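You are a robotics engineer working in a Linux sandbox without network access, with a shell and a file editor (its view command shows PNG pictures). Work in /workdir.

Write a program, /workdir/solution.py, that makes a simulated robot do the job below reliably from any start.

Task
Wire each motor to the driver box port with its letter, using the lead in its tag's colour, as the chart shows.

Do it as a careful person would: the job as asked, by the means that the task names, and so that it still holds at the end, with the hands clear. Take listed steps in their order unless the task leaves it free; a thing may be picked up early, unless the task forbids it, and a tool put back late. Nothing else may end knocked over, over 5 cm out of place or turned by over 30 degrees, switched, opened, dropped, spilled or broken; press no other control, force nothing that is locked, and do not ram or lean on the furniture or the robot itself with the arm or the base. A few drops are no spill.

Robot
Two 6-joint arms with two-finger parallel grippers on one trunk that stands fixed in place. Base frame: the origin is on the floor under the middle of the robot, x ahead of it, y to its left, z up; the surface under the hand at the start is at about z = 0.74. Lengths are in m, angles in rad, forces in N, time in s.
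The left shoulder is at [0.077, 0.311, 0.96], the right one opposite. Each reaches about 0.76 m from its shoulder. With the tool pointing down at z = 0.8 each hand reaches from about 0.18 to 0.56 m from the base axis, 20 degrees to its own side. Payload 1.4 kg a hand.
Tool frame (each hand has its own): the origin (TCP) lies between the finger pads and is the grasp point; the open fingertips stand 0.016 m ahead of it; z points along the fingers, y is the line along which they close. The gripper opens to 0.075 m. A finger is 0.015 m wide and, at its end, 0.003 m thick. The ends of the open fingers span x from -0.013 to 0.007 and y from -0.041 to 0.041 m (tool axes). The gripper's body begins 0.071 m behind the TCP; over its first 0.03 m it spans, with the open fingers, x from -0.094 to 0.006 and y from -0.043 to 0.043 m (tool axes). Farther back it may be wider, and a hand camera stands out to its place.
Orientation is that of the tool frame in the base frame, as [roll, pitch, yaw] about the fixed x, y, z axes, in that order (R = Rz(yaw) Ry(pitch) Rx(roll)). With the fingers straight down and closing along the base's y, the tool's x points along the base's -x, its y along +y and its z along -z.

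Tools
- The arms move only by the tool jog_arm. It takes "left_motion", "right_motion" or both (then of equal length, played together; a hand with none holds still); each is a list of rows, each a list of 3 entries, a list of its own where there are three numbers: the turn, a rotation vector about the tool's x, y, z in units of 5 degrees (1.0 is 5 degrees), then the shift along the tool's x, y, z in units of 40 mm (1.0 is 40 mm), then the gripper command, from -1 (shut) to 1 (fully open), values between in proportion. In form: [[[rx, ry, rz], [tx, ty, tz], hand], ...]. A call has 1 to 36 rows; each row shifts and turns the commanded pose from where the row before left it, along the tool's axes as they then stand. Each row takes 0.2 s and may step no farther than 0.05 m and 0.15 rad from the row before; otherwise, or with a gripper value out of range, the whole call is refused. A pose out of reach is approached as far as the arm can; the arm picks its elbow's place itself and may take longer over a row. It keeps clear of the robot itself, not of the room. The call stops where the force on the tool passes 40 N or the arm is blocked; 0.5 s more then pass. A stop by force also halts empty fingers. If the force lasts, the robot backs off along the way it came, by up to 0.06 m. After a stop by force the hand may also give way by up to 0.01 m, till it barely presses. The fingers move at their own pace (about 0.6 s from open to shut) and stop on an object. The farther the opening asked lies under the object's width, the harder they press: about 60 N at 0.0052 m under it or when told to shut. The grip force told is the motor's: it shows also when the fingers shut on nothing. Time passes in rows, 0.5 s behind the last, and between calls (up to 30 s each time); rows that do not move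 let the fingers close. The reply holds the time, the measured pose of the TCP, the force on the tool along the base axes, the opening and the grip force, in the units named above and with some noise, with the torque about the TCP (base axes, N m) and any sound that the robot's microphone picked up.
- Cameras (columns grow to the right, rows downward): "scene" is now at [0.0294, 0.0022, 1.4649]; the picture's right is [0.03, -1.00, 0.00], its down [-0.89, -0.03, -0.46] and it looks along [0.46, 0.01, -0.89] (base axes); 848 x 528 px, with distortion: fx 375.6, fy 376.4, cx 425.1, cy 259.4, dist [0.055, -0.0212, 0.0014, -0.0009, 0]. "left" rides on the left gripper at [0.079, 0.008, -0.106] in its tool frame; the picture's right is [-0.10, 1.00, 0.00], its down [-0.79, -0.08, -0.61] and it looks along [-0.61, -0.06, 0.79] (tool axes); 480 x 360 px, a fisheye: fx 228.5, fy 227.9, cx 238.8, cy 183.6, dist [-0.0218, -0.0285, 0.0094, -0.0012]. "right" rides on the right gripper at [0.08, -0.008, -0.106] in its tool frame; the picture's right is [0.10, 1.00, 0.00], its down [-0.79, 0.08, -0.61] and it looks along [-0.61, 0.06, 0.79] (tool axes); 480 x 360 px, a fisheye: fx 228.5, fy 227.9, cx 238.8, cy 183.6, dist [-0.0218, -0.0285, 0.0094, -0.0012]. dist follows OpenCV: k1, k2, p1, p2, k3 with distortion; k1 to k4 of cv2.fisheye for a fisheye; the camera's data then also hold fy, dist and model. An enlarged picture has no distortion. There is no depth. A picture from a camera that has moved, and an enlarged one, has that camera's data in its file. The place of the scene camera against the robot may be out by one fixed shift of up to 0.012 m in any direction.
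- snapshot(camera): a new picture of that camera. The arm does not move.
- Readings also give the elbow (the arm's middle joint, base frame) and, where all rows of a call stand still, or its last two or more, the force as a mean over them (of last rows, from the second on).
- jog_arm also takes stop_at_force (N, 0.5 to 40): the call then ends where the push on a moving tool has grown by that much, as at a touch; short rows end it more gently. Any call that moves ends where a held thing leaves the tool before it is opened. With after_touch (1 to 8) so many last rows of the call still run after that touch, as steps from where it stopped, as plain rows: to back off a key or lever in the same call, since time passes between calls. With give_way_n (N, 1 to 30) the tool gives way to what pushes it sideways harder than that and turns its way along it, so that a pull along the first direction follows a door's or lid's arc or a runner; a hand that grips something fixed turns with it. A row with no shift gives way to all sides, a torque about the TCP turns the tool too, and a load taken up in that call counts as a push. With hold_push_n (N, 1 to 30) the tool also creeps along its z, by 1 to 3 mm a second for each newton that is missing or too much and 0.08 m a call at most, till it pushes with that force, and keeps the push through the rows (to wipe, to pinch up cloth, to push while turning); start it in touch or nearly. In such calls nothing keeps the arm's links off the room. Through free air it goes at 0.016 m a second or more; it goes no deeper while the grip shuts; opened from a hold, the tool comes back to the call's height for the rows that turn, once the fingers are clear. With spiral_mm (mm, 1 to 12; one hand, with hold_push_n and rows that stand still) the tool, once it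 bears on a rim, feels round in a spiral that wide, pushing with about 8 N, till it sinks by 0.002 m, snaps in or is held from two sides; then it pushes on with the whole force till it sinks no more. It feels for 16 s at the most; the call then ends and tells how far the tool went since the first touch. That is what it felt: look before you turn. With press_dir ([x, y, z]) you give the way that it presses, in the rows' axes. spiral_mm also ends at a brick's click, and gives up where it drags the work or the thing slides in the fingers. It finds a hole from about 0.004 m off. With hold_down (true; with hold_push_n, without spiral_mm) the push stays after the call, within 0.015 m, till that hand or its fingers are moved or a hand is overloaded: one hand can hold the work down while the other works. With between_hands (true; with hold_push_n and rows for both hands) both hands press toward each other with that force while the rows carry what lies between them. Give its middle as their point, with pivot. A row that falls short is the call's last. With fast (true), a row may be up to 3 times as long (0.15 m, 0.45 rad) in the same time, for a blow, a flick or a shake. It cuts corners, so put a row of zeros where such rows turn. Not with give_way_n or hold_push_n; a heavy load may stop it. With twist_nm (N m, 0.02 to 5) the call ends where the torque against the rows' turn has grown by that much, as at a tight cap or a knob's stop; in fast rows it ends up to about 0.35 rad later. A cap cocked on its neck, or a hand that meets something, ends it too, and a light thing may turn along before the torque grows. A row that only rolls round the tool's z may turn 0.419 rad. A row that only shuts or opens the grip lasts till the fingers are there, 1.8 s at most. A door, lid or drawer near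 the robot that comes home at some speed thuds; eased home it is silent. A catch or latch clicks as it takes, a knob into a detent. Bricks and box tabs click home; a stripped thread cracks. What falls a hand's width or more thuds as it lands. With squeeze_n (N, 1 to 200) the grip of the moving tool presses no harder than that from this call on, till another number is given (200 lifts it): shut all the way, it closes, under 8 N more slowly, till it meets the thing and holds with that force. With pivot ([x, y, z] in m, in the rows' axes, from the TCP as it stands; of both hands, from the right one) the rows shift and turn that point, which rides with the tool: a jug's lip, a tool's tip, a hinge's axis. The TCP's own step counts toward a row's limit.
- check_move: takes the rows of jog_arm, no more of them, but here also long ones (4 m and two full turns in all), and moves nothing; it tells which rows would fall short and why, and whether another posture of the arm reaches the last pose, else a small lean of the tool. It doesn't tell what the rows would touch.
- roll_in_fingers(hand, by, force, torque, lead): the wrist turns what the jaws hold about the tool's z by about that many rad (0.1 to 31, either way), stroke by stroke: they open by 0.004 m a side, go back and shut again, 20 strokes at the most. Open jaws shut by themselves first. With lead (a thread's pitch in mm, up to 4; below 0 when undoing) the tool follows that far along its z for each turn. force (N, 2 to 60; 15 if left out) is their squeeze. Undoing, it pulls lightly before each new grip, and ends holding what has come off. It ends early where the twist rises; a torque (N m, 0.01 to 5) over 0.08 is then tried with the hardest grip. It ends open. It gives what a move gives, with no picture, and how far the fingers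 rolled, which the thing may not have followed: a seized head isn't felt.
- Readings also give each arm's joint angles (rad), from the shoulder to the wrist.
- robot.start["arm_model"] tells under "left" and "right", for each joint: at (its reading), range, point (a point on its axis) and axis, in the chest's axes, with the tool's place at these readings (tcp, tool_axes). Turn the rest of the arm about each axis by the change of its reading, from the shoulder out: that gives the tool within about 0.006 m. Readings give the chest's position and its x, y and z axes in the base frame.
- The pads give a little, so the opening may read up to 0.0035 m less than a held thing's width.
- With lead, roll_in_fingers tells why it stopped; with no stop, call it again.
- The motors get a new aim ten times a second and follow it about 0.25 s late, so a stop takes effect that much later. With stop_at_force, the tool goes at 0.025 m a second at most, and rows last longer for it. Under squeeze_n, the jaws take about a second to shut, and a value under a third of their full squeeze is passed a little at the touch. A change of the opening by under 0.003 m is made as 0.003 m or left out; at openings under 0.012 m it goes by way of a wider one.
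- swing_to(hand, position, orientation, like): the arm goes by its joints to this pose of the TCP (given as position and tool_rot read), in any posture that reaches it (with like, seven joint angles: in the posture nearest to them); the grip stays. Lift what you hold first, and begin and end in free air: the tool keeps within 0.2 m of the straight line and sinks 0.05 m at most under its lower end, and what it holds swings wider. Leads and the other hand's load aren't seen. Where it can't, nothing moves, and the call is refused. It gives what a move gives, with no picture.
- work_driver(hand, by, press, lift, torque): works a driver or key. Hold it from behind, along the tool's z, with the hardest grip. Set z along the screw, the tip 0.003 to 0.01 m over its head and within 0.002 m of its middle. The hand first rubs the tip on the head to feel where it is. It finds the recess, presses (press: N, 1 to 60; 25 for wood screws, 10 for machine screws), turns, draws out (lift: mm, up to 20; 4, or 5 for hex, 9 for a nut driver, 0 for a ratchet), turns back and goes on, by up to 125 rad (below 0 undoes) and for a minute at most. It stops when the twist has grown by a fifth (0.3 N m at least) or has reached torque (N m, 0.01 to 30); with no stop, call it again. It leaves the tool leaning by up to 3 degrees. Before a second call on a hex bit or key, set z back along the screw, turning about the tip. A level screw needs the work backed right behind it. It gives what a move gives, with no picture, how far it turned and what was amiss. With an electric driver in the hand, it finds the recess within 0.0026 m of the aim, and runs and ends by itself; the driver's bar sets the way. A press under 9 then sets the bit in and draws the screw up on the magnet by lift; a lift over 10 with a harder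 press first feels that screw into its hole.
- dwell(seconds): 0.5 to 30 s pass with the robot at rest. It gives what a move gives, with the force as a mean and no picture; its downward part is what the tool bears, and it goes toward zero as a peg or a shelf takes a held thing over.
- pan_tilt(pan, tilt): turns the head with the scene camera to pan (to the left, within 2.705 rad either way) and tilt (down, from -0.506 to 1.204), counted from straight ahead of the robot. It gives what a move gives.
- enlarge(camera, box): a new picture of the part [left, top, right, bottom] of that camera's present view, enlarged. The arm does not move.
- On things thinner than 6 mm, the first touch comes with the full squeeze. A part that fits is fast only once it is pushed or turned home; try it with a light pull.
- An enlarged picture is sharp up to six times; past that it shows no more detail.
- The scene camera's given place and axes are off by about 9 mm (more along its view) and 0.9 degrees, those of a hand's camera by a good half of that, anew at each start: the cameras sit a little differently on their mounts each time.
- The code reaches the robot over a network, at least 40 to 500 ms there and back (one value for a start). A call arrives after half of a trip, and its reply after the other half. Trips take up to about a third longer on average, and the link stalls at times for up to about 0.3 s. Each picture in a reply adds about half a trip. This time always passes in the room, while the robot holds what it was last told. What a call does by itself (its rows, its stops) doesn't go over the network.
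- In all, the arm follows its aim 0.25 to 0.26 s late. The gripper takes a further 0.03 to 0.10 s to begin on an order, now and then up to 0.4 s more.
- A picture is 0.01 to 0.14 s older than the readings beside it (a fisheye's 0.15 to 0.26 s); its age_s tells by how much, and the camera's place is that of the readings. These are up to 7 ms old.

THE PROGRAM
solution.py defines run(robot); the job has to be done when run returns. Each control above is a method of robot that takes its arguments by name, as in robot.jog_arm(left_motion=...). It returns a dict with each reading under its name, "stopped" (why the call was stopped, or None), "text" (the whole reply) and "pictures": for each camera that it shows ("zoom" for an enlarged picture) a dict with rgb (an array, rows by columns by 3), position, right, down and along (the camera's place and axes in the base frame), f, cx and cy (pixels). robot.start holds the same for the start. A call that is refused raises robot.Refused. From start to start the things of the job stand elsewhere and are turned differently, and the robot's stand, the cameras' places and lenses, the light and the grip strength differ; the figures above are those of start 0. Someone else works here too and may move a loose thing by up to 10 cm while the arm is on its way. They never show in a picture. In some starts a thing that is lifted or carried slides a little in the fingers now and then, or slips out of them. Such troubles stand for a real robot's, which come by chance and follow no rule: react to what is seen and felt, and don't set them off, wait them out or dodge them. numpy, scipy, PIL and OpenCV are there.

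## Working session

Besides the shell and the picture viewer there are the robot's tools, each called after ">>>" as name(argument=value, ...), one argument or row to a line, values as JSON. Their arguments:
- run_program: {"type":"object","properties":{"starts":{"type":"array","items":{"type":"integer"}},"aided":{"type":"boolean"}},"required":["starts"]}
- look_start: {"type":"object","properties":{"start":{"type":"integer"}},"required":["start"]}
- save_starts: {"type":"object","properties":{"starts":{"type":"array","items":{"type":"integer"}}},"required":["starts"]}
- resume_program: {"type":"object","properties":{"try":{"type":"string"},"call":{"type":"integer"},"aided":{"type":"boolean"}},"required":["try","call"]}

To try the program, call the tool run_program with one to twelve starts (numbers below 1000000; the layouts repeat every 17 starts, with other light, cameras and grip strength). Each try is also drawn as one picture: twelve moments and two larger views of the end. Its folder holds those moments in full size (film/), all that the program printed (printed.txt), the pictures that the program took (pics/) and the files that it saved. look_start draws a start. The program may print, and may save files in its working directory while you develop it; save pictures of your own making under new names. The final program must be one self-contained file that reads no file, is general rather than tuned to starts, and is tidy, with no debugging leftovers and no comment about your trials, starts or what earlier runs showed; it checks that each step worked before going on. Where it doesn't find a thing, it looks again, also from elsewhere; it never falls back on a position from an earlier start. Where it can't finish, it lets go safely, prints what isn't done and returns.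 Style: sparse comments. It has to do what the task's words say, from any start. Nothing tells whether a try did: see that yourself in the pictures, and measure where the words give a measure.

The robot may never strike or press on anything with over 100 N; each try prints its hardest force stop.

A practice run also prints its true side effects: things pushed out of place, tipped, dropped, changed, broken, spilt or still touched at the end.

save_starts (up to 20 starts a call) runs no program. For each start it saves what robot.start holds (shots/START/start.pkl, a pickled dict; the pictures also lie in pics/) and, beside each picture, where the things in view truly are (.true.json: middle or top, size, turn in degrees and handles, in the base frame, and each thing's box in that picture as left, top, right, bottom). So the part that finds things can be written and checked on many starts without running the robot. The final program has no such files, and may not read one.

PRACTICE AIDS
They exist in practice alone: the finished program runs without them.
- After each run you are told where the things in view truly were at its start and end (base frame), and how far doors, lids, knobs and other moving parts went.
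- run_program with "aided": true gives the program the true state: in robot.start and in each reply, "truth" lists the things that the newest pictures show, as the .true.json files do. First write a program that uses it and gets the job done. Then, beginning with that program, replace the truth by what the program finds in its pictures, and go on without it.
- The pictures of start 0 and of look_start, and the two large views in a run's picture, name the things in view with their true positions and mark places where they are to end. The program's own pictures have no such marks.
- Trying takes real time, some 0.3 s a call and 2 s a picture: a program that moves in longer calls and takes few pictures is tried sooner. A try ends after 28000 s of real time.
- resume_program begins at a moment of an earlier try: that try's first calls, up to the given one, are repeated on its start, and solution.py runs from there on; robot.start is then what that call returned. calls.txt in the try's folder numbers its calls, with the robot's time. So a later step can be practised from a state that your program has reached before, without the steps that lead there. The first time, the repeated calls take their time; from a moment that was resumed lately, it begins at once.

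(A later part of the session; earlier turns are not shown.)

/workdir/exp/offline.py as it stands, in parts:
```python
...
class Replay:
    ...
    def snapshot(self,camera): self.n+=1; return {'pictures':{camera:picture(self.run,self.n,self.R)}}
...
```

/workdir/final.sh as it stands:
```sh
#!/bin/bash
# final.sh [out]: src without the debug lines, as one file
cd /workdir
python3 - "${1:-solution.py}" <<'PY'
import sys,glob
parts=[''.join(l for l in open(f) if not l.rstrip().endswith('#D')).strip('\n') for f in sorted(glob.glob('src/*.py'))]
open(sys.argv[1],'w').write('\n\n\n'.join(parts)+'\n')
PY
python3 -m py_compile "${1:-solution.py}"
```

```bash
cd /workdir && ./final.sh tmp/f.py && cat src/0_head.py src/c_models.py src/d_scene.py src/f_bench.py | grep -v '#D$'
```

```text
"""Wires each motor to the driver box port with its letter, using the lead in its tag's colour."""
import copy
import itertools
from collections import namedtuple
from contextlib import suppress

import cv2
import numpy as np
from scipy.ndimage import gaussian_filter1d
from scipy.sparse.csgraph import connected_components
from scipy.spatial import ConvexHull, cKDTree
from scipy.spatial.transform import Rotation
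# Rig frame: the origin is on the table under the middle of the row of ports, x points into the box.
PORT_Y = np.array([57, 19, -19, -57]) * MM
MOTOR_Y = np.array([220, 142, -142, -220]) * MM
SOCKET_Z = 36 * MM
BOX = np.array([(1.2, -85.3, 1.5), (79.5, 85.3, 75.2)]) * MM
SOCKET_BLOCK = np.array([(0, -14.1, 24.2), (13.1, 14.1, 47.9)]) * MM
MOTOR_BODY = np.array([(12.6, -21, 0), (54, 21, 57)]) * MM
MOTOR_PLATE = np.array([(0.3, -36, 0), (60.4, 36, 3.25)]) * MM
MOTOR_SHAFT = np.array([(30, -3, 57), (36, 3, 81)]) * MM
TAG_Z = 49 * MM
LABEL_STROKES = np.array([48.4, 31.1, 19.4, 9.8, 2.7, -4.45, -13.35, -19.85, -29.55]) * MM
FRONT = np.array([-1.0, 0.0, 0.0])

# Outlines of the letters, in hundredths of their height.
GLYPHS = {
    "X": [(-25, 100), (-6, 100), (-1, 65), (4, 100), (24, 100), (15, 53), (26, 0), (6, 0), (-1, 38), (-8, 0),
          (-27, 0), (-17, 53)],
    "Y": [(-26, 100), (-7, 100), (-1, 65), (5, 100), (25, 100), (8, 32), (8, 0), (-10, 0), (-10, 32)],
    "Z": [(-21, 100), (21, 100), (21, 84), (-3, 18), (20, 18), (20, 0), (-23, 0), (-23, 18), (-1, 82), (-21, 82)],
    "E": [(-21, 100), (20, 100), (20, 82), (-1, 82), (-1, 61), (19, 61), (19, 42), (-1, 42), (-1, 19), (21, 19),
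          (21, 0), (-21, 0)],
}

# Plug frame: the origin is the middle of the body, x points along the nose.
PLUG_BODY = np.array([(-13, -8, -6.5), (13, 8, 6.5)]) * MM
PLUG_NOSE = np.array([(13, -5.8, -2.65), (21, 5.8, 2.65)]) * MM
PLUG_CONE = np.array([(-21, -2.8, -2.8), (-13, 2.8, 2.8)]) * MM
PLUG_TAIL = np.array([(-30, -1.6, -1.6), (-21, 1.6, 1.6)]) * MM
CABLE_RADIUS = 2 * MM

# Tool frame: the corner of the fingers that comes lowest when the tool leans forward.
APEX = np.array([6, 0, 15]) * MM
FULL_OPENING = 0.075


def at_y(box, y):
    return box + (0, y, 0)


RIG_SOLIDS = np.array([BOX] + [at_y(part, y) for y in MOTOR_Y for part in (SOCKET_BLOCK, MOTOR_BODY, MOTOR_SHAFT)])


def upright_rectangle(x, y, z, half_width, half_height):
    return [(x, y + a * half_width, z + b * half_height) for a, b in ((-1, -1), (1, -1), (1, 1), (-1, 1))]


def level_rectangle(near, far, y, half_width, z):
    return [(near, y - half_width, z), (far, y - half_width, z), (far, y + half_width, z), (near, y + half_width, z)]


def vent_slots():
    return [level_rectangle(40.1 * MM, 70.65 * MM, (59.3 - 8.86 * i) * MM, 2.1 * MM, BOX[1, 2]) for i in range(14)]


def top_letter(letter, y):
    return [((5.5 + 0.217 * v) * MM, y - 0.217 * u * MM, BOX[1, 2]) for u, v in GLYPHS[letter]]


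class RigModel:
    """The edges of the driver box and the four motors; letters are those over the ports, once known."""

    def __init__(self, letters=""):
        parts = [polygon_edges(slot, UP, pitch=8 * MM) for slot in vent_slots()]
        for y in np.r_[PORT_Y, MOTOR_Y]:
            parts.append(polygon_edges(upright_rectangle(0, y, SOCKET_Z, 6.57 * MM, 3.56 * MM), FRONT))
        for y, side in itertools.product(PORT_Y, (-1, 1)):
            rim = upright_rectangle(0.6 * MM, y, 35.9 * MM, (10.38 + 0.58 * side) * MM, (7.46 + 0.58 * side) * MM)
            parts.append(polygon_edges(rim, FRONT, dark_inside=side > 0, pitch=3.7 * MM))
        for y in LABEL_STROKES + 0.75 * MM:
            parts.append(line_edges((0.8 * MM, y, 5 * MM), (0.8 * MM, y, 11.5 * MM), (0, -1, 0), FRONT))
        for y, letter in zip(PORT_Y, letters):
            front = [(0.3 * MM, y - 0.191 * u * MM, (49.9 + 0.191 * v) * MM) for u, v in GLYPHS[letter]]
            parts.append(polygon_edges(front, FRONT, pitch=2.5 * MM))
            parts.append(polygon_edges(top_letter(letter, y), UP, pitch=4 * MM))
        for y in MOTOR_Y:
            parts.append(polygon_edges(level_rectangle(0.9 * MM, 11.1 * MM, y, 11.8 * MM, TAG_Z), UP, pitch=3 * MM))
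            for x, side in itertools.product((9.75 * MM, 51.4 * MM), (-1, 1)):
                parts.append(ring_edges(np.array([x, y + side * 27.05 * MM, 4.55 * MM]), UP, 3.8 * MM, 8))
        self.fixed = Edges.join(parts)

    def __call__(self, eye):
        parts = [self.fixed, outline_edges(*BOX, 2 * MM, eye, pitch=8 * MM)]
        for y in MOTOR_Y:
            parts.append(outline_edges(*at_y(SOCKET_BLOCK, y), 0.8 * MM, eye, pitch=2.5 * MM))
            parts.append(outline_edges(*at_y(MOTOR_PLATE, y), 0.5 * MM, eye, dark_inside=True, pitch=6 * MM))
        edges = Edges.join(parts)
        return [(edges.pick(~hidden_by(RIG_SOLIDS, edges.points, eye, 1.1 * MM)), "white")]


class PlugModel:
    def __init__(self, colour):
        self.colour = colour

    def __call__(self, eye):
        spacing = dict(pitch=1.2 * MM, trim=0.3 * MM)
        body = outline_edges(*PLUG_BODY, 1.4 * MM, eye, **spacing)
        root, tail = np.array([-13 * MM, 0, 0]), np.array([-21 * MM, 0, 0])
        tail_end = np.array([(-40, -3.2, -3.2), (-13.5, 3.2, 3.2)]) * MM
        parts = [body.pick(~hidden_by([tail_end], body.points, eye, 0))]
        if unit(eye - root) @ FRONT > 0.35:
            ring = ring_edges(root, FRONT, 3.95 * MM, 24)
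            ring = ring.pick(ring.dark @ unit(eye * (0, 1, 1)) > 0)
            ring.dark *= -1
            side = unit(np.cross(FRONT, eye))
            flanks = Edges.join([line_edges(root + out * 3.95 * MM, tail + out * 2.9 * MM, -out, **spacing)
                                 for out in (-side, side)])
            sight = flanks.points - eye
            behind = flanks.points + sight * (root[0] - flanks.points[:, :1]) / sight[:, :1]
            parts += [ring, flanks.pick(np.all(np.abs(behind[:, 1:]) < PLUG_BODY[1, 1:] - MM, 1))]
        nose = outline_edges(*PLUG_NOSE, 0.2 * MM, eye, **spacing)
        nose = nose.pick(~hidden_by([PLUG_BODY], nose.points, eye, -0.4 * MM))
        return [(Edges.join(parts), self.colour), (nose, "white")]


def finger_edges(opening):
    parts = []
    for side in (-1, 1):
        def point(x, out, z):
            return np.array([x * MM, side * (opening / 2 + out * MM), z * MM])
        parts.append(line_edges(point(6, 2.85, 13), point(6.9, 6.75, -10), (0, -side, 0), pitch=MM))
        parts.append(line_edges(point(5.5, 0.3, 14.8), point(5.5, 2, 14.8), (0, 0, -1), pitch=0.15 * MM, trim=0))
        parts.append(line_edges(point(-9, 0, 13.3), point(-15, 0, 6.6), (0, side, 0), pitch=MM))
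    return Edges.join(parts)


def hand_hulls(opening):
    """Convex pieces that together enclose the fingers and the gripper's body, in the tool frame."""
    tip = [(7, 0, 16), (7, 3, 16), (-8, 0, 16), (-8, 3, 16), (7, 0, -14), (7, 8, -14), (-35, 0, -14), (-35, 8, -14)]
    base = tip[4:] + [(9, 0, -71), (9, 24, -71), (9, 26, -45), (-75, 0, -50), (-100, 0, -71), (-100, 24, -71)]
    hulls = [(np.array(part) * MM + (0, opening / 2, 0)) * (1, side, 1) for part in (tip, base) for side in (-1, 1)]
    return hulls + [grid((-0.1, 0.012), (-0.05, 0.05), (-0.11, -0.066))]


def block(view, hull, margin):
    """Marks the part of the view that a convex body covers."""
    pairs = np.array(list(itertools.combinations(hull, 2)))
    points = np.concatenate([pairs[:, 0] + share * (pairs[:, 1] - pairs[:, 0]) for share in (0, 0.33, 0.67, 1)])
    outline = cv2.convexHull(np.clip(view.project(points), -5000, 5000).astype(np.int32))
    cv2.fillConvexPoly(view.blocked, outline, 1.0)
    width = 2 * margin * view.focal[0] / norm(np.mean(hull, 0) - view.eye) + 2
    cv2.polylines(view.blocked, [outline], True, 1.0, int(round(width)))


def corners(box):
    return grid(*np.transpose(box))
def pixel_box(view, points):
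    pixels = view.project(points)
    low = np.clip(pixels.min(0), 0, view.size - 12)
    high = np.clip(pixels.max(0), low + 12, view.size)
    return [int(round(value)) for value in (*low, *high)]


def top_view(view, image, frame, xs, ys, z):
    """The picture as it would lie on a level plane of frame; rows run along x, columns along y."""
    points = apply(frame, grid(xs, ys, [z]))
    return sample(image, view.project(points).reshape(len(xs), len(ys), 2))


def box_candidates(view, table_z):
    """Places where the picture looks like the lid of the driver box, best first."""
    cell = 2 * MM
    fine = np.ones((320, 680), np.float32)
    for shape in vent_slots() + [top_letter("X", y) for y in PORT_Y]:
        cv2.fillPoly(fine, [np.round((np.array(shape)[:, 1::-1] - BOX[0, 1::-1]) / cell * 8).astype(np.int32)], 0.0)
    lid = cv2.GaussianBlur(cv2.resize(fine, (85, 40), interpolation=cv2.INTER_AREA), (0, 0), 1.1)[1:-1, 1:-1]
    xs, ys = np.arange(0.2, 0.9, cell), np.arange(-0.6, 0.6, cell)
    found = []
    for yaw in np.radians(np.arange(-30, 31, 3)):
        frame = flat(0, 0, table_z, yaw)
        level = top_view(view, view.layer("grey"), frame, xs, ys, BOX[1, 2])
        match = cv2.matchTemplate(level, lid, cv2.TM_CCOEFF_NORMED)
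        row, column = np.unravel_index(np.argmax(match), match.shape)
        shift = (xs[row] - 1.5 * cell - BOX[0, 0], ys[column] - 1.5 * cell - BOX[0, 1], 0)
        found.append((float(match[row, column]), frame @ pose(at=shift)))
    return [frame for _, frame in sorted(found, key=lambda item: -item[0])]


def letter_scores(view, rig, near, height, y, z):
    """How much a letter that lies flat on the rig looks like each known one (either way of contrast)."""
    us, vs = np.linspace(-0.48, 0.48, 41), np.linspace(-0.09, 1.09, 50)
    patch = top_view(view, view.rgb, rig, near + height * vs, y - height * us, z)
    ground = np.median(patch[8:-8, [1, 2, 3, -4, -3, -2]].reshape(-1, 3), 0)
    ink = norm(patch - ground).astype(np.float32)
    scores = {}
    for letter, outline in GLYPHS.items():
        glyph = np.zeros((42, 31), np.float32)
        cv2.fillPoly(glyph, [np.round((np.array(outline) * 0.415 + (15, 0)) * 16).astype(np.int32)], 1.0, shift=4)
        scores[letter] = float(cv2.matchTemplate(ink, cv2.GaussianBlur(glyph, (0, 0), 1.3), cv2.TM_CCOEFF_NORMED).max())
    return scores, ground


def best_order(scores, names):
    return max(itertools.permutations(names), key=lambda order: sum(row[name] for row, name in zip(scores, order)))


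def read_labels(view, rig):
    """The ports' letters, and the letter and colour of each motor's tag, from left to right."""
    ports = [letter_scores(view, rig, 5.5 * MM, 21.7 * MM, y, BOX[1, 2])[0] for y in PORT_Y]
    tags = [letter_scores(view, rig, 1.4 * MM, 9.3 * MM, y, TAG_Z) for y in MOTOR_Y]
    tints = [{colour: colour_strength(ground, colour) / ground.max() for colour in COLOURS} for _, ground in tags]
    return best_order(ports, GLYPHS), best_order([scores for scores, _ in tags], GLYPHS), best_order(tints, COLOURS)
TABLE_Z = 0.74
HEAD_POSES = ((0.0, 1.03), (0.25, 0.95), (-0.25, 0.95), (0.0, 0.8))
TABLE_HALVES = [grid((-0.3, 0.32), ys, [0]) for ys in ((-0.06, 0.66), (-0.66, 0.06))]


class Lead:
    """One connection to make: its two sockets, by their y on the rig, and what was last seen of its lead."""

    def __init__(self, colour, letter, motor, port):
        self.colour, self.letter, self.motor, self.port = colour, letter, motor, port
        self.snapped, self.pushed_again, self.seated, self.stuck = set(), set(), [], []
        self.plugs, self.points = [], np.zeros((0, 3))
        self.changes_side = None
        self.moves = self.setbacks = self.misses = self.asides = self.untangles = self.nudges = 0

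    @property
    def in_sight(self):
        return len(self.points) > 100

    @property
    def empty(self):
        return [y for y in sorted((self.motor, self.port), reverse=True) if y not in self.seated]


class Bench:
    """The table as the head camera shows it. The rig's place in that picture defines the true frame."""

    def __init__(self, robot):
        self.robot = robot
        self.rig, self.leads = None, []
        self.head_turns = 0

    def picture(self, points=None):
        if points is None:
            view = View(self.robot.snapshot(camera="scene")["pictures"]["scene"])
        else:
            view = View(self.robot.enlarge(camera="scene", box=pixel_box(self.lens, points))["pictures"]["zoom"])
        view.camera = self.correction @ view.camera
        return view

    def find_rig(self, pan, tilt):
        self.robot.pan_tilt(pan=pan, tilt=tilt)
        self.correction = np.eye(4)
        self.lens = self.picture()
        leeway = [0.02] * 5 + [0.05]
        guess = box_candidates(self.lens, TABLE_Z)[0]
        view = self.picture(apply(guess, grid((-0.03, 0.1), (-0.28, 0.28), (0, 0.07))))
        fit = fit_model(view, RigModel(), guess, leeway)
        ports, motors, colours = read_labels(view, fit.frame)
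        model = RigModel(ports)
        fit = fit_model(view, model, fit.frame, leeway)
        if fit.share < 0.55:
            return False
        if self.rig is None:
            self.rig, self.model = flat(*fit.frame[:2, 3], TABLE_Z, heading(fit.frame)), model
            self.leads = [Lead(colour, letter, y, PORT_Y[ports.index(letter)])
                          for colour, letter, y in zip(colours, motors, MOTOR_Y)]
        self.correction = self.rig @ inverse(fit.frame)
        self.lens.camera = self.correction @ self.lens.camera
        return True

    def look_anew(self):
        """Turns the head to its next pose that shows the rig."""
        for _ in HEAD_POSES:
            self.head_turns += 1
            if self.find_rig(*HEAD_POSES[(self.head_turns - 1) % len(HEAD_POSES)]):
                return True
        return False

    def seat(self, y):
        return self.rig @ pose(at=(-PLUG_BODY[1, 0], y, SOCKET_Z))

    def local(self, points):
        return apply(inverse(self.rig), points)

    def solids(self):
        """Boxes in the rig's frame: the rig and the plugs that sit in it, with the start of their cables."""
        stub = np.array([(-50, -8, 25), (0, 8, 42)]) * MM
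        return np.array(list(RIG_SOLIDS) + [at_y(stub, y) for lead in self.leads for y in lead.seated + lead.stuck])

    def hide_rig(self, view):
        for solid in self.solids():
            block(view, apply(self.rig, corners(solid)), 1.5 * MM)

    def hide_chart(self, view):
        """Blocks the large pale things in the view; returns the part of the table that they cover."""
        pale = ((view.layer("white") > 1.3 * GREY) & (view.blocked < 0.01)).astype(np.uint8)
        pale = cv2.morphologyEx(pale, cv2.MORPH_CLOSE, np.ones((17, 17), np.uint8))
        pale = cv2.morphologyEx(pale, cv2.MORPH_OPEN, np.ones((19, 19), np.uint8))
        view.blocked[cv2.dilate(pale, np.ones((5, 5), np.uint8)) > 0] = 1
        rows, columns = np.nonzero(pale[::5, ::5])
        points = on_level(view, 5 * np.c_[columns, rows], TABLE_Z) if len(rows) else np.zeros((0, 3))
        return points[self.local(points)[:, 0] > BOX[1, 0] - 0.02]

    def survey(self):
        self.views = [self.picture(apply(self.rig, half)) for half in TABLE_HALVES]
        for lead in self.leads:
            taken = [y for y in (lead.motor, lead.port) if self.shows_plug(lead.colour, self.seat(y))]
            home = [y for y in taken if self.is_home(lead, y, wired=len(taken) == 2)]
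            if len(home) > len(lead.seated):
                lead.moves = 0
            lead.seated, lead.stuck = home, [y for y in taken if y not in home]
        for view in self.views:
            self.hide_rig(view)
        self.chart = cKDTree(np.concatenate([self.hide_chart(view) for view in self.views])[:, :2])
        for lead in self.leads:
            points = np.concatenate([coloured_points(view.only(lead.colour), lead.colour, TABLE_Z + CABLE_RADIUS)
                                     for view in self.views])
            lead.points, lead.plugs = without_specks(points[self.local(points)[:, 0] < 0.3]), []

    def view_of(self, frame):
        return min(self.views, key=lambda view: norm(view.project(frame[:3, 3]) - view.size / 2))

    def shows_plug(self, colour, plug):
        view = self.view_of(plug)
        top = apply(plug, grid(np.arange(-9, 8, 2) * MM, (-4 * MM, 0, 4 * MM), [PLUG_BODY[1, 2]]))
        share = sample(view.tint(colour), view.project(top)).mean()
        return share > 0.5

    def is_home(self, lead, y, wired):
        """Whether a plug is all the way in its socket. Once its lead is wired, it should also sit straight."""
        view = self.view_of(self.seat(y))
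        rig = fit_model(view, self.model, self.rig, [0.002] * 3 + [0.005] * 3, stages=(1.4, 1)).frame
        seat = rig @ inverse(self.rig) @ self.seat(y)
        leeway = [0.005, 0.003, 0.0003, 0.02, 0.02, 0.15]
        fit = fit_plug(view.only(lead.colour), lead.colour, [seat @ pose(at=(-2 * MM, 0, 0))], leeway)
        plug = inverse(seat) @ fit.frame
        askew = wired and y not in lead.pushed_again and abs(heading(plug)) > np.radians(4.5)
        return -plug[0, 3] < (2.0 if y in lead.snapped else 1.4) * MM and not askew

    def find_plugs(self, lead):
        leeway = [0.01, 0.01, 0.0005, 0.02, 0.02, 0.2]
        fits = [fit for view in self.views for fit in find_plugs(view.only(lead.colour), lead.colour, TABLE_Z, leeway)]
        lead.plugs = []
        for fit in sorted(fits, key=lambda fit: -fit.votes):
            if len(lead.plugs) < len(lead.empty) and all(gap(fit.frame, plug)[0] > 0.011 for plug in lead.plugs):
                lead.plugs.append(flat(*fit.frame[:2, 3], TABLE_Z + PLUG_BODY[1, 2], heading(fit.frame)))

    def others(self, lead):
        return np.concatenate([other.points for other in self.leads if other is not lead])

    def distance_to_rig(self, points):
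        solids, local = self.solids(), self.local(points)[:, None]
        return norm(np.maximum(np.maximum(solids[:, 0] - local, local - solids[:, 1]), 0)).min(1)

    def clearance(self, points):
        """How near each point comes to the rig, its plugs or the chart."""
        return np.minimum(self.distance_to_rig(points), self.chart.query(points[:, :2])[0] - 0.008)

    def hides(self, points, eye):
        return hidden_by(self.solids(), self.local(points), self.local(eye), -3 * MM).any()
```

```bash
cd /workdir && ./final.sh && grep -n "note(\|#D\|REC\|LIMIT\|STRICT\|checkpoint\|truth\|open(" solution.py; awk 'length>120{print FNR": "length}' solution.py; cp solution.py tmp/final_070.py; rm -rf tmp/src_070; cp -r src tmp/src_070; wc -l solution.py; ls runs | grep -c "start13[4-9]"; python3 -m pyflakes solution.py 2>/dev/null | head
```

```text
1282:        return self.first_open(lead, plug, ways, leans)
1284:    def first_open(self, lead, plug, ways, leans):
1321:        return self.first_open(top, plug, ways, CARRYING_LEANS)
1873 solution.py
1
```

>>> run_program(
  starts=[1343,1344,1345,1346,1347,1348,1349,1350,1351,1352,1353,1354],
)

```text
start 1343: the program ran to its end; ended at 449 s after 393 calls; force stops 0; side effects: none; picture: runs/070_start1343/film.png
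truly, at the start (base frame, m): red lead middle [0.499, -0.289, 0.743]; red plug middle [0.603, -0.268, 0.746], turned -101.0 degrees; red plug middle [0.591, -0.327, 0.746], turned -101.0 degrees; yellow lead middle [0.294, 0.44, 0.743]; yellow plug middle [0.398, 0.441, 0.746], turned -106.0 degrees; yellow plug middle [0.381, 0.383, 0.746], turned -106.0 degrees; green lead middle [0.346, -0.424, 0.743]; green plug middle [0.449, -0.434, 0.746], turned -79.0 degrees; green plug middle [0.437, -0.376, 0.746], turned -79.0 degrees; blue lead middle [0.473, 0.343, 0.743]; blue plug middle [0.576, 0.326, 0.746], turned -116.0 degrees
truly, at the end (base frame, m): red lead middle [0.363, 0.116, 0.759]; red plug middle [0.447, 0.22, 0.776], turned -90.0 degrees; red plug middle [0.447, 0.019, 0.776], turned -90.0 degrees; yellow lead middle [0.35, 0.099, 0.759]; yellow plug middle [0.447, 0.142, 0.776], turned -90.0 degrees; yellow plug middle [0.447, 0.057, 0.776], turned -90.0 degrees; green lead middle [0.35, -0.099, 0.759]; green plug middle [0.447, -0.142, 0.776], turned -90.0 degrees; green plug middle [0.447, -0.057, 0.776], turned -90.0 degrees; blue lead middle [0.362, -0.12, 0.758]; blue plug middle [0.447, -0.22, 0.776], turned -90.0 degrees; blue plug middle [0.447, -0.019, 0.776], turned -90.0 degrees

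start 1344: the program ran to its end; ended at 408 s after 358 calls; force stops 1, the hardest at 40 N; side effects: none; picture: runs/070_start1344/film.png
truly, at the start (base frame, m): red lead middle [0.463, -0.404, 0.743]; red plug middle [0.54, -0.335, 0.746], turned -65.0 degrees; red plug middle [0.565, -0.389, 0.746], turned -65.0 degrees; yellow lead middle [0.264, 0.36, 0.742]; yellow plug middle [0.356, 0.408, 0.746], turned -79.0 degrees; yellow plug middle [0.367, 0.349, 0.746], turned -79.0 degrees; green lead middle [0.306, -0.51, 0.743]; green plug middle [0.409, -0.5, 0.746], turned -68.0 degrees; green plug middle [0.386, -0.444, 0.747], turned -68.0 degrees; blue lead middle [0.46, 0.27, 0.743]; blue plug middle [0.564, 0.264, 0.746], turned -76.0 degrees; blue plug middle [0.55, 0.322, 0.746], turned -76.0 degrees
truly, at the end (base frame, m): red lead middle [0.362, 0.069, 0.759]; red plug middle [0.447, 0.17, 0.776], turned -90.0 degrees; red plug middle [0.447, -0.031, 0.776], turned -90.0 degrees; yellow lead middle [0.35, 0.049, 0.759]; yellow plug middle [0.447, 0.092, 0.776], turned -90.0 degrees; yellow plug middle [0.447, 0.007, 0.776], turned -90.0 degrees; green lead middle [0.35, -0.149, 0.759]; green plug middle [0.447, -0.192, 0.776], turned -90.0 degrees; green plug middle [0.447, -0.107, 0.776], turned -90.0 degrees; blue lead middle [0.362, -0.17, 0.759]; blue plug middle [0.447, -0.27, 0.776], turned -90.0 degrees; blue plug middle [0.447, -0.069, 0.776], turned -90.0 degrees

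start 1345: the program ran to its end; ended at 485 s after 436 calls; force stops 0; side effects: none; picture: runs/070_start1345/film.png
truly, at the start (base frame, m): red lead middle [0.566, -0.311, 0.743]; red plug middle [0.669, -0.287, 0.746], turned -127.0 degrees; red plug middle [0.632, -0.335, 0.746], turned -127.0 degrees; yellow lead middle [0.421, 0.391, 0.743]; yellow plug middle [0.522, 0.414, 0.746], turned -94.0 degrees; yellow plug middle [0.518, 0.354, 0.746], turned -94.0 degrees; green lead middle [0.365, -0.513, 0.743]; green plug middle [0.463, -0.478, 0.746], turned -53.0 degrees; green plug middle [0.427, -0.43, 0.746], turned -53.0 degrees; blue lead middle [0.398, 0.274, 0.743]; blue plug middle [0.497, 0.245, 0.746], turned -89.0 degrees; blue plug middle [0.497, 0.305, 0.746], turned -89.0 degrees
truly, at the end (base frame, m): red lead middle [0.367, 0.056, 0.759]; red plug middle [0.447, 0.17, 0.776], turned -90.0 degrees; red plug middle [0.447, -0.031, 0.776], turned -90.0 degrees; yellow lead middle [0.35, 0.05, 0.759]; yellow plug middle [0.447, 0.092, 0.776], turned -90.0 degrees; yellow plug middle [0.447, 0.007, 0.776], turned -90.0 degrees; green lead middle [0.35, -0.149, 0.759]; green plug middle [0.447, -0.192, 0.776], turned -90.0 degrees; green plug middle [0.447, -0.107, 0.776], turned -90.0 degrees; blue lead middle [0.362, -0.17, 0.758]; blue plug middle [0.447, -0.27, 0.776], turned -90.0 degrees; blue plug middle [0.447, -0.069, 0.776], turned -90.0 degrees

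start 1346: the program ran to its end; ended at 451 s after 403 calls; force stops 0; side effects: none; picture: runs/070_start1346/film.png
truly, at the start (base frame, m): red lead middle [0.491, -0.382, 0.743]; red plug middle [0.577, -0.437, 0.746], turned -109.0 degrees; yellow lead middle [0.421, 0.331, 0.743]; yellow plug middle [0.517, 0.37, 0.746], turned -85.0 degrees; yellow plug middle [0.522, 0.31, 0.746], turned -85.0 degrees; green lead middle [0.406, -0.524, 0.743]; green plug middle [0.508, -0.537, 0.746], turned -81.0 degrees; green plug middle [0.498, -0.478, 0.746], turned -81.0 degrees; blue lead middle [0.562, 0.197, 0.743]; blue plug middle [0.623, 0.11, 0.746], turned -120.0 degrees; blue plug middle [0.654, 0.161, 0.746], turned -120.0 degrees
truly, at the end (base frame, m): red lead middle [0.413, 0.016, 0.759]; red plug middle [0.497, 0.12, 0.776], turned -90.0 degrees; red plug middle [0.497, -0.081, 0.776], turned -90.0 degrees; yellow lead middle [0.4, -0.001, 0.759]; yellow plug middle [0.497, 0.042, 0.776], turned -90.0 degrees; yellow plug middle [0.497, -0.043, 0.776], turned -90.0 degrees; green lead middle [0.4, -0.2, 0.759]; green plug middle [0.497, -0.242, 0.776], turned -90.0 degrees; green plug middle [0.496, -0.157, 0.776], turned -89.0 degrees; blue lead middle [0.413, -0.214, 0.759]; blue plug middle [0.497, -0.32, 0.776], turned -90.0 degrees; blue plug middle [0.497, -0.119, 0.776], turned -90.0 degrees

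start 1347: the program ran to its end; ended at 470 s after 354 calls; force stops 0; side effects: none; picture: runs/070_start1347/film.png
truly, at the start (base frame, m): red lead middle [0.578, -0.357, 0.743]; red plug middle [0.673, -0.317, 0.746], turned -84.0 degrees; red plug middle [0.68, -0.377, 0.746], turned -84.0 degrees; yellow lead middle [0.272, 0.385, 0.743]; yellow plug middle [0.372, 0.414, 0.746], turned -91.0 degrees; yellow plug middle [0.371, 0.354, 0.746], turned -91.0 degrees; green lead middle [0.404, -0.54, 0.743]; green plug middle [0.507, -0.535, 0.746], turned -70.0 degrees; green plug middle [0.487, -0.478, 0.746], turned -70.0 degrees; blue lead middle [0.43, 0.307, 0.743]; blue plug middle [0.512, 0.249, 0.746], turned -114.0 degrees; blue plug middle [0.536, 0.304, 0.746], turned -114.0 degrees; wiring chart middle [0.663, -0.057, 0.873], turned -91.0 degrees
truly, at the end (base frame, m): red lead middle [0.362, 0.069, 0.758]; red plug middle [0.447, 0.17, 0.776], turned -90.0 degrees; red plug middle [0.447, -0.031, 0.776], turned -90.0 degrees; yellow lead middle [0.35, 0.049, 0.759]; yellow plug middle [0.447, 0.092, 0.776], turned -90.0 degrees; yellow plug middle [0.447, 0.007, 0.776], turned -90.0 degrees; green lead middle [0.35, -0.149, 0.759]; green plug middle [0.447, -0.192, 0.776], turned -90.0 degrees; green plug middle [0.447, -0.107, 0.776], turned -90.0 degrees; blue lead middle [0.362, -0.172, 0.758]; blue plug middle [0.447, -0.27, 0.776], turned -90.0 degrees; blue plug middle [0.447, -0.069, 0.776], turned -90.0 degrees

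start 1348: the program ran to its end; ended at 483 s after 438 calls; force stops 0; side effects: none; picture: runs/070_start1348/film.png
truly, at the start (base frame, m): red lead middle [0.615, -0.292, 0.743]; red plug middle [0.705, -0.337, 0.746], turned -104.0 degrees; yellow lead middle [0.446, 0.443, 0.743]; yellow plug middle [0.537, 0.492, 0.746], turned -79.0 degrees; yellow plug middle [0.549, 0.433, 0.746], turned -79.0 degrees; green lead middle [0.342, -0.455, 0.743]; green plug middle [0.443, -0.43, 0.746], turned -59.0 degrees; green plug middle [0.412, -0.379, 0.746], turned -59.0 degrees; blue lead middle [0.61, 0.38, 0.743]; blue plug middle [0.681, 0.306, 0.746], turned -121.0 degrees; blue plug middle [0.712, 0.358, 0.746], turned -121.0 degrees
truly, at the end (base frame, m): red lead middle [0.412, 0.115, 0.758]; red plug middle [0.497, 0.22, 0.776], turned -90.0 degrees; red plug middle [0.497, 0.019, 0.776], turned -91.0 degrees; yellow lead middle [0.4, 0.099, 0.759]; yellow plug middle [0.497, 0.142, 0.776], turned -90.0 degrees; yellow plug middle [0.497, 0.057, 0.776], turned -90.0 degrees; green lead middle [0.4, -0.099, 0.759]; green plug middle [0.497, -0.142, 0.776], turned -90.0 degrees; green plug middle [0.497, -0.057, 0.776], turned -90.0 degrees; blue lead middle [0.412, -0.121, 0.759]; blue plug middle [0.497, -0.22, 0.776], turned -90.0 degrees; blue plug middle [0.497, -0.019, 0.776], turned -90.0 degrees
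Trying again: the fingers do not get around the red plug
Trying again: the fingers do not get around the red plug

start 1349: the program ran to its end; ended at 492 s after 432 calls; force stops 0; side effects: none; picture: runs/070_start1349/film.png
truly, at the start (base frame, m): red lead middle [0.512, -0.297, 0.744]; red plug middle [0.609, -0.266, 0.746], turned -89.0 degrees; yellow lead middle [0.446, 0.399, 0.743]; yellow plug middle [0.526, 0.465, 0.746], turned -68.0 degrees; yellow plug middle [0.549, 0.409, 0.746], turned -68.0 degrees; green lead middle [0.484, -0.358, 0.744]; green plug middle [0.556, -0.432, 0.746], turned -119.0 degrees; green plug middle [0.586, -0.379, 0.747], turned -118.0 degrees; blue lead middle [0.558, 0.284, 0.743]; blue plug middle [0.664, 0.265, 0.746], turned -75.0 degrees; blue plug middle [0.649, 0.322, 0.746], turned -75.0 degrees
truly, at the end (base frame, m): red lead middle [0.412, 0.119, 0.759]; red plug middle [0.497, 0.22, 0.776], turned -90.0 degrees; red plug middle [0.497, 0.019, 0.776], turned -90.0 degrees; yellow lead middle [0.4, 0.099, 0.759]; yellow plug middle [0.497, 0.142, 0.776], turned -90.0 degrees; yellow plug middle [0.497, 0.057, 0.776], turned -90.0 degrees; green lead middle [0.4, -0.1, 0.759]; green plug middle [0.497, -0.142, 0.776], turned -90.0 degrees; green plug middle [0.497, -0.057, 0.776], turned -90.0 degrees; blue lead middle [0.413, -0.115, 0.759]; blue plug middle [0.497, -0.22, 0.776], turned -90.0 degrees; blue plug middle [0.497, -0.019, 0.776], turned -90.0 degrees

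start 1350: the program ran to its end; ended at 419 s after 365 calls; force stops 0; side effects: none; picture: runs/070_start1350/film.png
truly, at the start (base frame, m): red lead middle [0.573, -0.321, 0.743]; red plug middle [0.676, -0.314, 0.746], turned -103.0 degrees; red plug middle [0.663, -0.373, 0.746], turned -103.0 degrees; yellow lead middle [0.412, 0.503, 0.743]; yellow plug middle [0.512, 0.474, 0.746], turned -123.0 degrees; yellow plug middle [0.479, 0.424, 0.746], turned -123.0 degrees; green lead middle [0.424, -0.5, 0.743]; green plug middle [0.524, -0.474, 0.746], turned -59.0 degrees; green plug middle [0.493, -0.423, 0.746], turned -59.0 degrees; blue lead middle [0.58, 0.343, 0.743]; blue plug middle [0.677, 0.308, 0.746], turned -93.0 degrees; blue plug middle [0.681, 0.368, 0.746], turned -93.0 degrees
truly, at the end (base frame, m): red lead middle [0.412, 0.119, 0.759]; red plug middle [0.497, 0.22, 0.776], turned -90.0 degrees; red plug middle [0.497, 0.019, 0.776], turned -91.0 degrees; yellow lead middle [0.4, 0.1, 0.759]; yellow plug middle [0.497, 0.142, 0.776], turned -90.0 degrees; yellow plug middle [0.497, 0.057, 0.776], turned -90.0 degrees; green lead middle [0.4, -0.099, 0.758]; green plug middle [0.497, -0.142, 0.776], turned -90.0 degrees; green plug middle [0.497, -0.057, 0.776], turned -90.0 degrees; blue lead middle [0.412, -0.12, 0.758]; blue plug middle [0.497, -0.22, 0.776], turned -90.0 degrees; blue plug middle [0.497, -0.019, 0.776], turned -90.0 degrees

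start 1351: the program ran to its end; ended at 426 s after 368 calls; force stops 0; side effects: none; picture: runs/070_start1351/film.png
truly, at the start (base frame, m): red lead middle [0.395, -0.217, 0.743]; red plug middle [0.493, -0.183, 0.746], turned -87.0 degrees; red plug middle [0.496, -0.243, 0.746], turned -87.0 degrees; yellow lead middle [0.443, 0.468, 0.743]; yellow plug middle [0.512, 0.545, 0.746], turned -59.0 degrees; yellow plug middle [0.544, 0.494, 0.746], turned -59.0 degrees; green lead middle [0.357, -0.35, 0.743]; green plug middle [0.452, -0.389, 0.746], turned -95.0 degrees; green plug middle [0.458, -0.329, 0.746], turned -95.0 degrees; blue lead middle [0.583, 0.383, 0.743]; blue plug middle [0.689, 0.382, 0.746], turned -69.0 degrees; blue plug middle [0.667, 0.438, 0.746], turned -69.0 degrees
truly, at the end (base frame, m): red lead middle [0.362, 0.219, 0.758]; red plug middle [0.447, 0.32, 0.776], turned -90.0 degrees; red plug middle [0.447, 0.119, 0.776], turned -90.0 degrees; yellow lead middle [0.35, 0.201, 0.759]; yellow plug middle [0.447, 0.242, 0.776], turned -90.0 degrees; yellow plug middle [0.447, 0.157, 0.776], turned -90.0 degrees; green lead middle [0.35, 0.001, 0.759]; green plug middle [0.447, -0.042, 0.776], turned -91.0 degrees; green plug middle [0.447, 0.043, 0.776], turned -90.0 degrees; blue lead middle [0.362, -0.017, 0.759]; blue plug middle [0.447, -0.12, 0.776], turned -91.0 degrees; blue plug middle [0.447, 0.081, 0.776], turned -90.0 degrees

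start 1352: the program ran to its end; ended at 484 s after 397 calls; force stops 0; side effects: none; picture: runs/070_start1352/film.png
truly, at the start (base frame, m): red lead middle [0.594, -0.165, 0.743]; red plug middle [0.686, -0.107, 0.746], turned -100.0 degrees; red plug middle [0.676, -0.166, 0.746], turned -100.0 degrees; yellow lead middle [0.316, 0.508, 0.742]; yellow plug middle [0.419, 0.515, 0.746], turned -104.0 degrees; yellow plug middle [0.405, 0.456, 0.746], turned -104.0 degrees; green lead middle [0.397, -0.348, 0.743]; green plug middle [0.5, -0.341, 0.746], turned -70.0 degrees; green plug middle [0.479, -0.285, 0.746], turned -70.0 degrees; blue lead middle [0.411, 0.404, 0.743]; blue plug middle [0.514, 0.403, 0.746], turned -74.0 degrees; blue plug middle [0.497, 0.461, 0.746], turned -74.0 degrees
truly, at the end (base frame, m): red lead middle [0.416, 0.209, 0.759]; red plug middle [0.497, 0.32, 0.776], turned -90.0 degrees; red plug middle [0.497, 0.12, 0.776], turned -94.0 degrees; yellow lead middle [0.4, 0.2, 0.759]; yellow plug middle [0.497, 0.242, 0.776], turned -90.0 degrees; yellow plug middle [0.497, 0.157, 0.776], turned -90.0 degrees; green lead middle [0.4, 0.001, 0.759]; green plug middle [0.497, -0.042, 0.776], turned -90.0 degrees; green plug middle [0.497, 0.043, 0.776], turned -90.0 degrees; blue lead middle [0.412, -0.02, 0.759]; blue plug middle [0.497, -0.12, 0.776], turned -90.0 degrees; blue plug middle [0.497, 0.081, 0.776], turned -90.0 degrees

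start 1353: the program ran to its end; ended at 589 s after 496 calls; force stops 0; side effects: none; picture: runs/070_start1353/film.png
truly, at the start (base frame, m): red lead middle [0.567, -0.348, 0.743]; red plug middle [0.663, -0.306, 0.746], turned -119.0 degrees; red plug middle [0.633, -0.358, 0.746], turned -119.0 degrees; yellow lead middle [0.41, 0.277, 0.743]; yellow plug middle [0.493, 0.341, 0.746], turned -70.0 degrees; yellow plug middle [0.514, 0.284, 0.746], turned -70.0 degrees; green lead middle [0.464, -0.456, 0.743]; green plug middle [0.522, -0.541, 0.746], turned -129.0 degrees; green plug middle [0.56, -0.494, 0.746], turned -129.0 degrees; blue lead middle [0.511, 0.161, 0.744]; blue plug middle [0.563, 0.072, 0.746], turned -88.0 degrees; blue plug middle [0.561, 0.132, 0.746], turned -88.0 degrees
truly, at the end (base frame, m): red lead middle [0.368, 0.005, 0.759]; red plug middle [0.447, 0.12, 0.776], turned -90.0 degrees; red plug middle [0.447, -0.081, 0.776], turned -90.0 degrees; yellow lead middle [0.35, -0.001, 0.759]; yellow plug middle [0.447, 0.042, 0.776], turned -90.0 degrees; yellow plug middle [0.447, -0.043, 0.776], turned -90.0 degrees; green lead middle [0.35, -0.202, 0.759]; green plug middle [0.447, -0.242, 0.776], turned -90.0 degrees; green plug middle [0.446, -0.157, 0.776], turned -89.0 degrees; blue lead middle [0.376, -0.2, 0.76]; blue plug middle [0.447, -0.32, 0.776], turned -90.0 degrees; blue plug middle [0.447, -0.12, 0.776], turned -89.0 degrees

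start 1354: the program ran to its end; ended at 404 s after 366 calls; force stops 0; side effects: none; picture: runs/070_start1354/film.png
truly, at the start (base frame, m): red lead middle [0.496, -0.357, 0.743]; red plug middle [0.578, -0.304, 0.746], turned -64.0 degrees; red plug middle [0.604, -0.358, 0.746], turned -64.0 degrees; yellow lead middle [0.351, 0.483, 0.743]; yellow plug middle [0.455, 0.479, 0.746], turned -109.0 degrees; yellow plug middle [0.436, 0.423, 0.746], turned -109.0 degrees; green lead middle [0.349, -0.415, 0.743]; green plug middle [0.444, -0.456, 0.746], turned -96.0 degrees; green plug middle [0.45, -0.396, 0.746], turned -96.0 degrees; blue lead middle [0.421, 0.322, 0.743]; blue plug middle [0.525, 0.316, 0.746], turned -76.0 degrees; blue plug middle [0.511, 0.375, 0.746], turned -76.0 degrees
truly, at the end (base frame, m): red lead middle [0.363, 0.124, 0.758]; red plug middle [0.447, 0.22, 0.776], turned -90.0 degrees; red plug middle [0.447, 0.019, 0.776], turned -91.0 degrees; yellow lead middle [0.35, 0.099, 0.759]; yellow plug middle [0.446, 0.142, 0.776], turned -91.0 degrees; yellow plug middle [0.447, 0.057, 0.776], turned -90.0 degrees; green lead middle [0.35, -0.099, 0.759]; green plug middle [0.447, -0.142, 0.776], turned -91.0 degrees; green plug middle [0.447, -0.057, 0.776], turned -90.0 degrees; blue lead middle [0.361, -0.121, 0.759]; blue plug middle [0.447, -0.22, 0.776], turned -90.0 degrees; blue plug middle [0.447, -0.02, 0.776], turned -87.0 degrees
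```

```bash
cd /workdir; ls runs/070_start1344 | head; head -5 runs/070_start1344/calls.txt | cut -c1-200; grep -n -i "stop\|force" runs/070_start1344/calls.txt | cut -c1-200 | head; cat exp/t62.py
```

```text
calls.txt
film
film.png
pics
printed.txt
solution.py
1 1.6 s jog_arm
2 4.6 s jog_arm
3 5.8 s pan_tilt
4 5.9 s snapshot
5 6.5 s enlarge
# survey pictures of a clean run: t62.py RUN lo hi [L|R] -> tmp/a.png ; with 'hand' the hand zooms
import sys,glob,json,cv2,numpy as np,os
run,lo,hi=sys.argv[1],int(sys.argv[2]),int(sys.argv[3]); mode=sys.argv[4] if len(sys.argv)>4 else 'L'
fs=[f for f in sorted(glob.glob(f'/workdir/runs/{run}/pics/*_zoom.png'),key=lambda f:int(os.path.basename(f).split('_')[0])) if lo<=int(os.path.basename(f).split('_')[0])<=hi]
ims=[]; last=-9
for f in fs:
    n=int(os.path.basename(f).split('_')[0]); im=cv2.imread(f); scene=im.shape[1]>600
    t=json.load(open(f[:-3]+'json')).get('time_s','')
    if mode=='hand':
        if scene: continue
        im=cv2.resize(im,(300,300))
    else:
        if not scene: continue
        second=n==last+1; last=n
        if second!=(mode=='R'): continue
        im=im[90:440,398:848] if mode=='L' else im[90:440,0:450]
        im=cv2.resize(im,(360,280))
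    im=np.clip(im*1.25,0,255).astype('u1'); cv2.putText(im,f'{n} {t}',(4,14),0,0.5,(255,255,255),1); ims.append(im)
c=5 if mode=='hand' else 4
ims+=[0*ims[0]]*(-len(ims)%c)
cv2.imwrite('/workdir/tmp/a.png',np.vstack([np.hstack(ims[i:i+c]) for i in range(0,len(ims),c)])); print(len(ims))
```

View /workdir/runs/070_start1352/film.png

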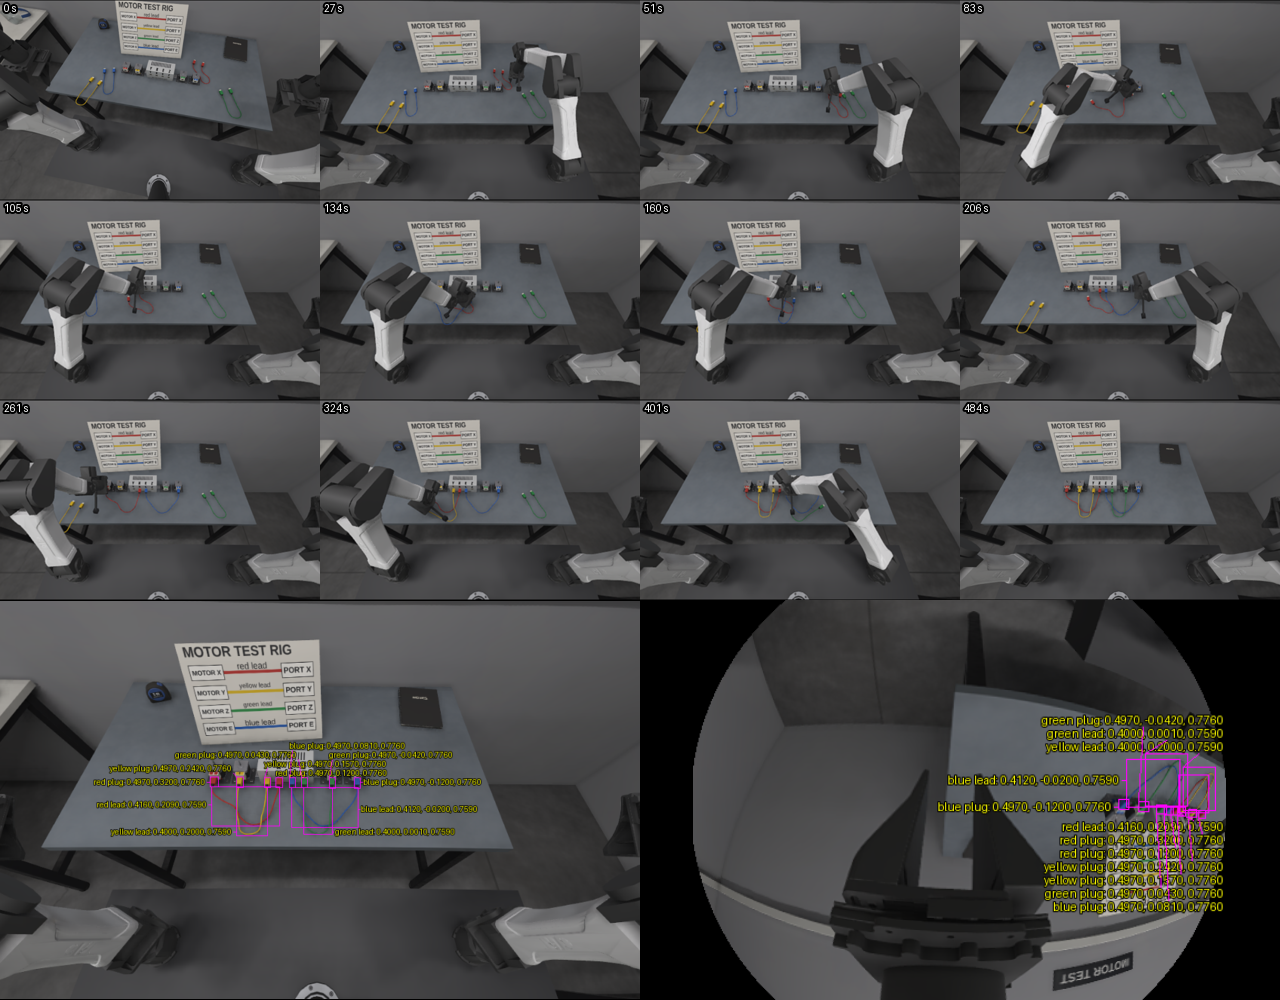

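```bash
cd /workdir && for d in runs/070_*; do echo -n "$d: "; grep "dwell\|swing" $d/calls.txt | awk '{printf "%s(%s,%s) ", substr($4,1,2),$1,$2}'; echo; done; cat runs/070_start1344/printed.txt | head; ls runs/070_start1344/pics | head -8 | tr '\n' ' '
```

```text
runs/070_start1343: 
runs/070_start1344: dw(45,60.5) sw(48,66.3) 
runs/070_start1345: 
runs/070_start1346: 
runs/070_start1347: 
runs/070_start1348: 
runs/070_start1349: 
runs/070_start1350: 
runs/070_start1351: 
runs/070_start1352: 
runs/070_start1353: 
runs/070_start1354: 
000_left.json 000_left.png 000_right.json 000_right.png 000_scene.json 000_scene.png 005_scene.json 005_scene.png 
```

```bash
cd /workdir && sed -n 26,52p runs/070_start1344/calls.txt | tr '\n' ';'; python3 exp/t62.py 070_start1344 18 52 hand; ls runs/070_start1344/pics | grep png | sed -n 1,30p | tr '\n' ' '
```

```text
26 36.6 s jog_arm;27 37.6 s jog_arm;28 39.0 s jog_arm;29 41.1 s jog_arm;30 41.2 s enlarge;31 41.3 s enlarge;32 44.1 s check_move;33 46.9 s jog_arm;34 47.0 s enlarge;35 48.3 s jog_arm;36 48.4 s enlarge;37 49.8 s jog_arm;38 49.9 s enlarge;39 51.0 s jog_arm;40 52.2 s jog_arm;41 52.3 s enlarge;42 56.9 s jog_arm;43 58.5 s jog_arm;44 59.3 s jog_arm;45 60.5 s dwell;46 61.9 s jog_arm;47 65.5 s jog_arm;48 66.3 s swing_to;49 66.5 s enlarge;50 66.6 s enlarge;51 70.0 s check_move;52 73.8 s jog_arm;5
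000_left.png 000_right.png 000_scene.png 005_scene.png 006_zoom.png 008_zoom.png 009_left.png 010_zoom.png 014_zoom.png 015_right.png 016_zoom.png 019_zoom.png 020_zoom.png 025_zoom.png 036_zoom.png 037_zoom.png 041_zoom.png 043_zoom.png 046_zoom.png 049_zoom.png 059_zoom.png 060_zoom.png 064_zoom.png 067_zoom.png 069_zoom.png 072_zoom.png 075_right.png 076_zoom.png 079_zoom.png 082_zoom.png 
```

View /workdir/tmp/a.png

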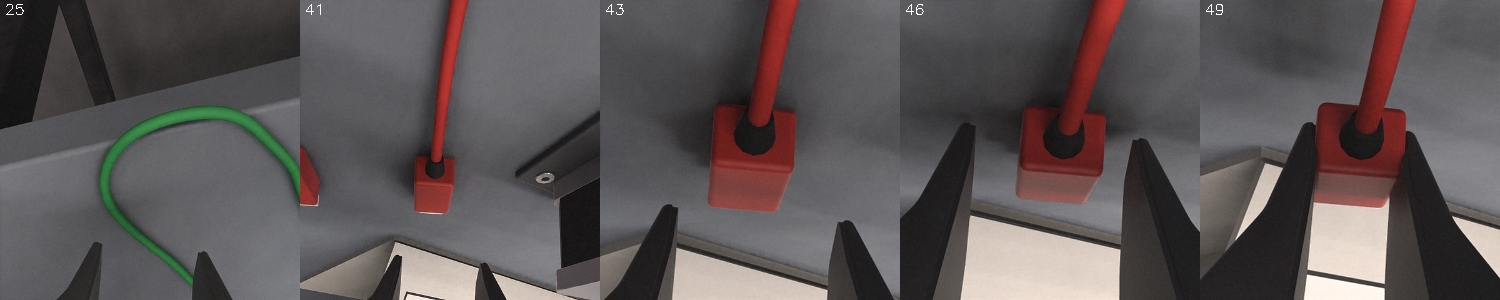

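```bash
cd /workdir && cat > solution.py <<'E'
def run(robot):
    print(robot.start["stopped"]); print(robot.start["text"][:1500])
    robot.snapshot(camera="scene"); robot.snapshot(camera="right"); robot.snapshot(camera="left")
E
```

```text
(no output)
```

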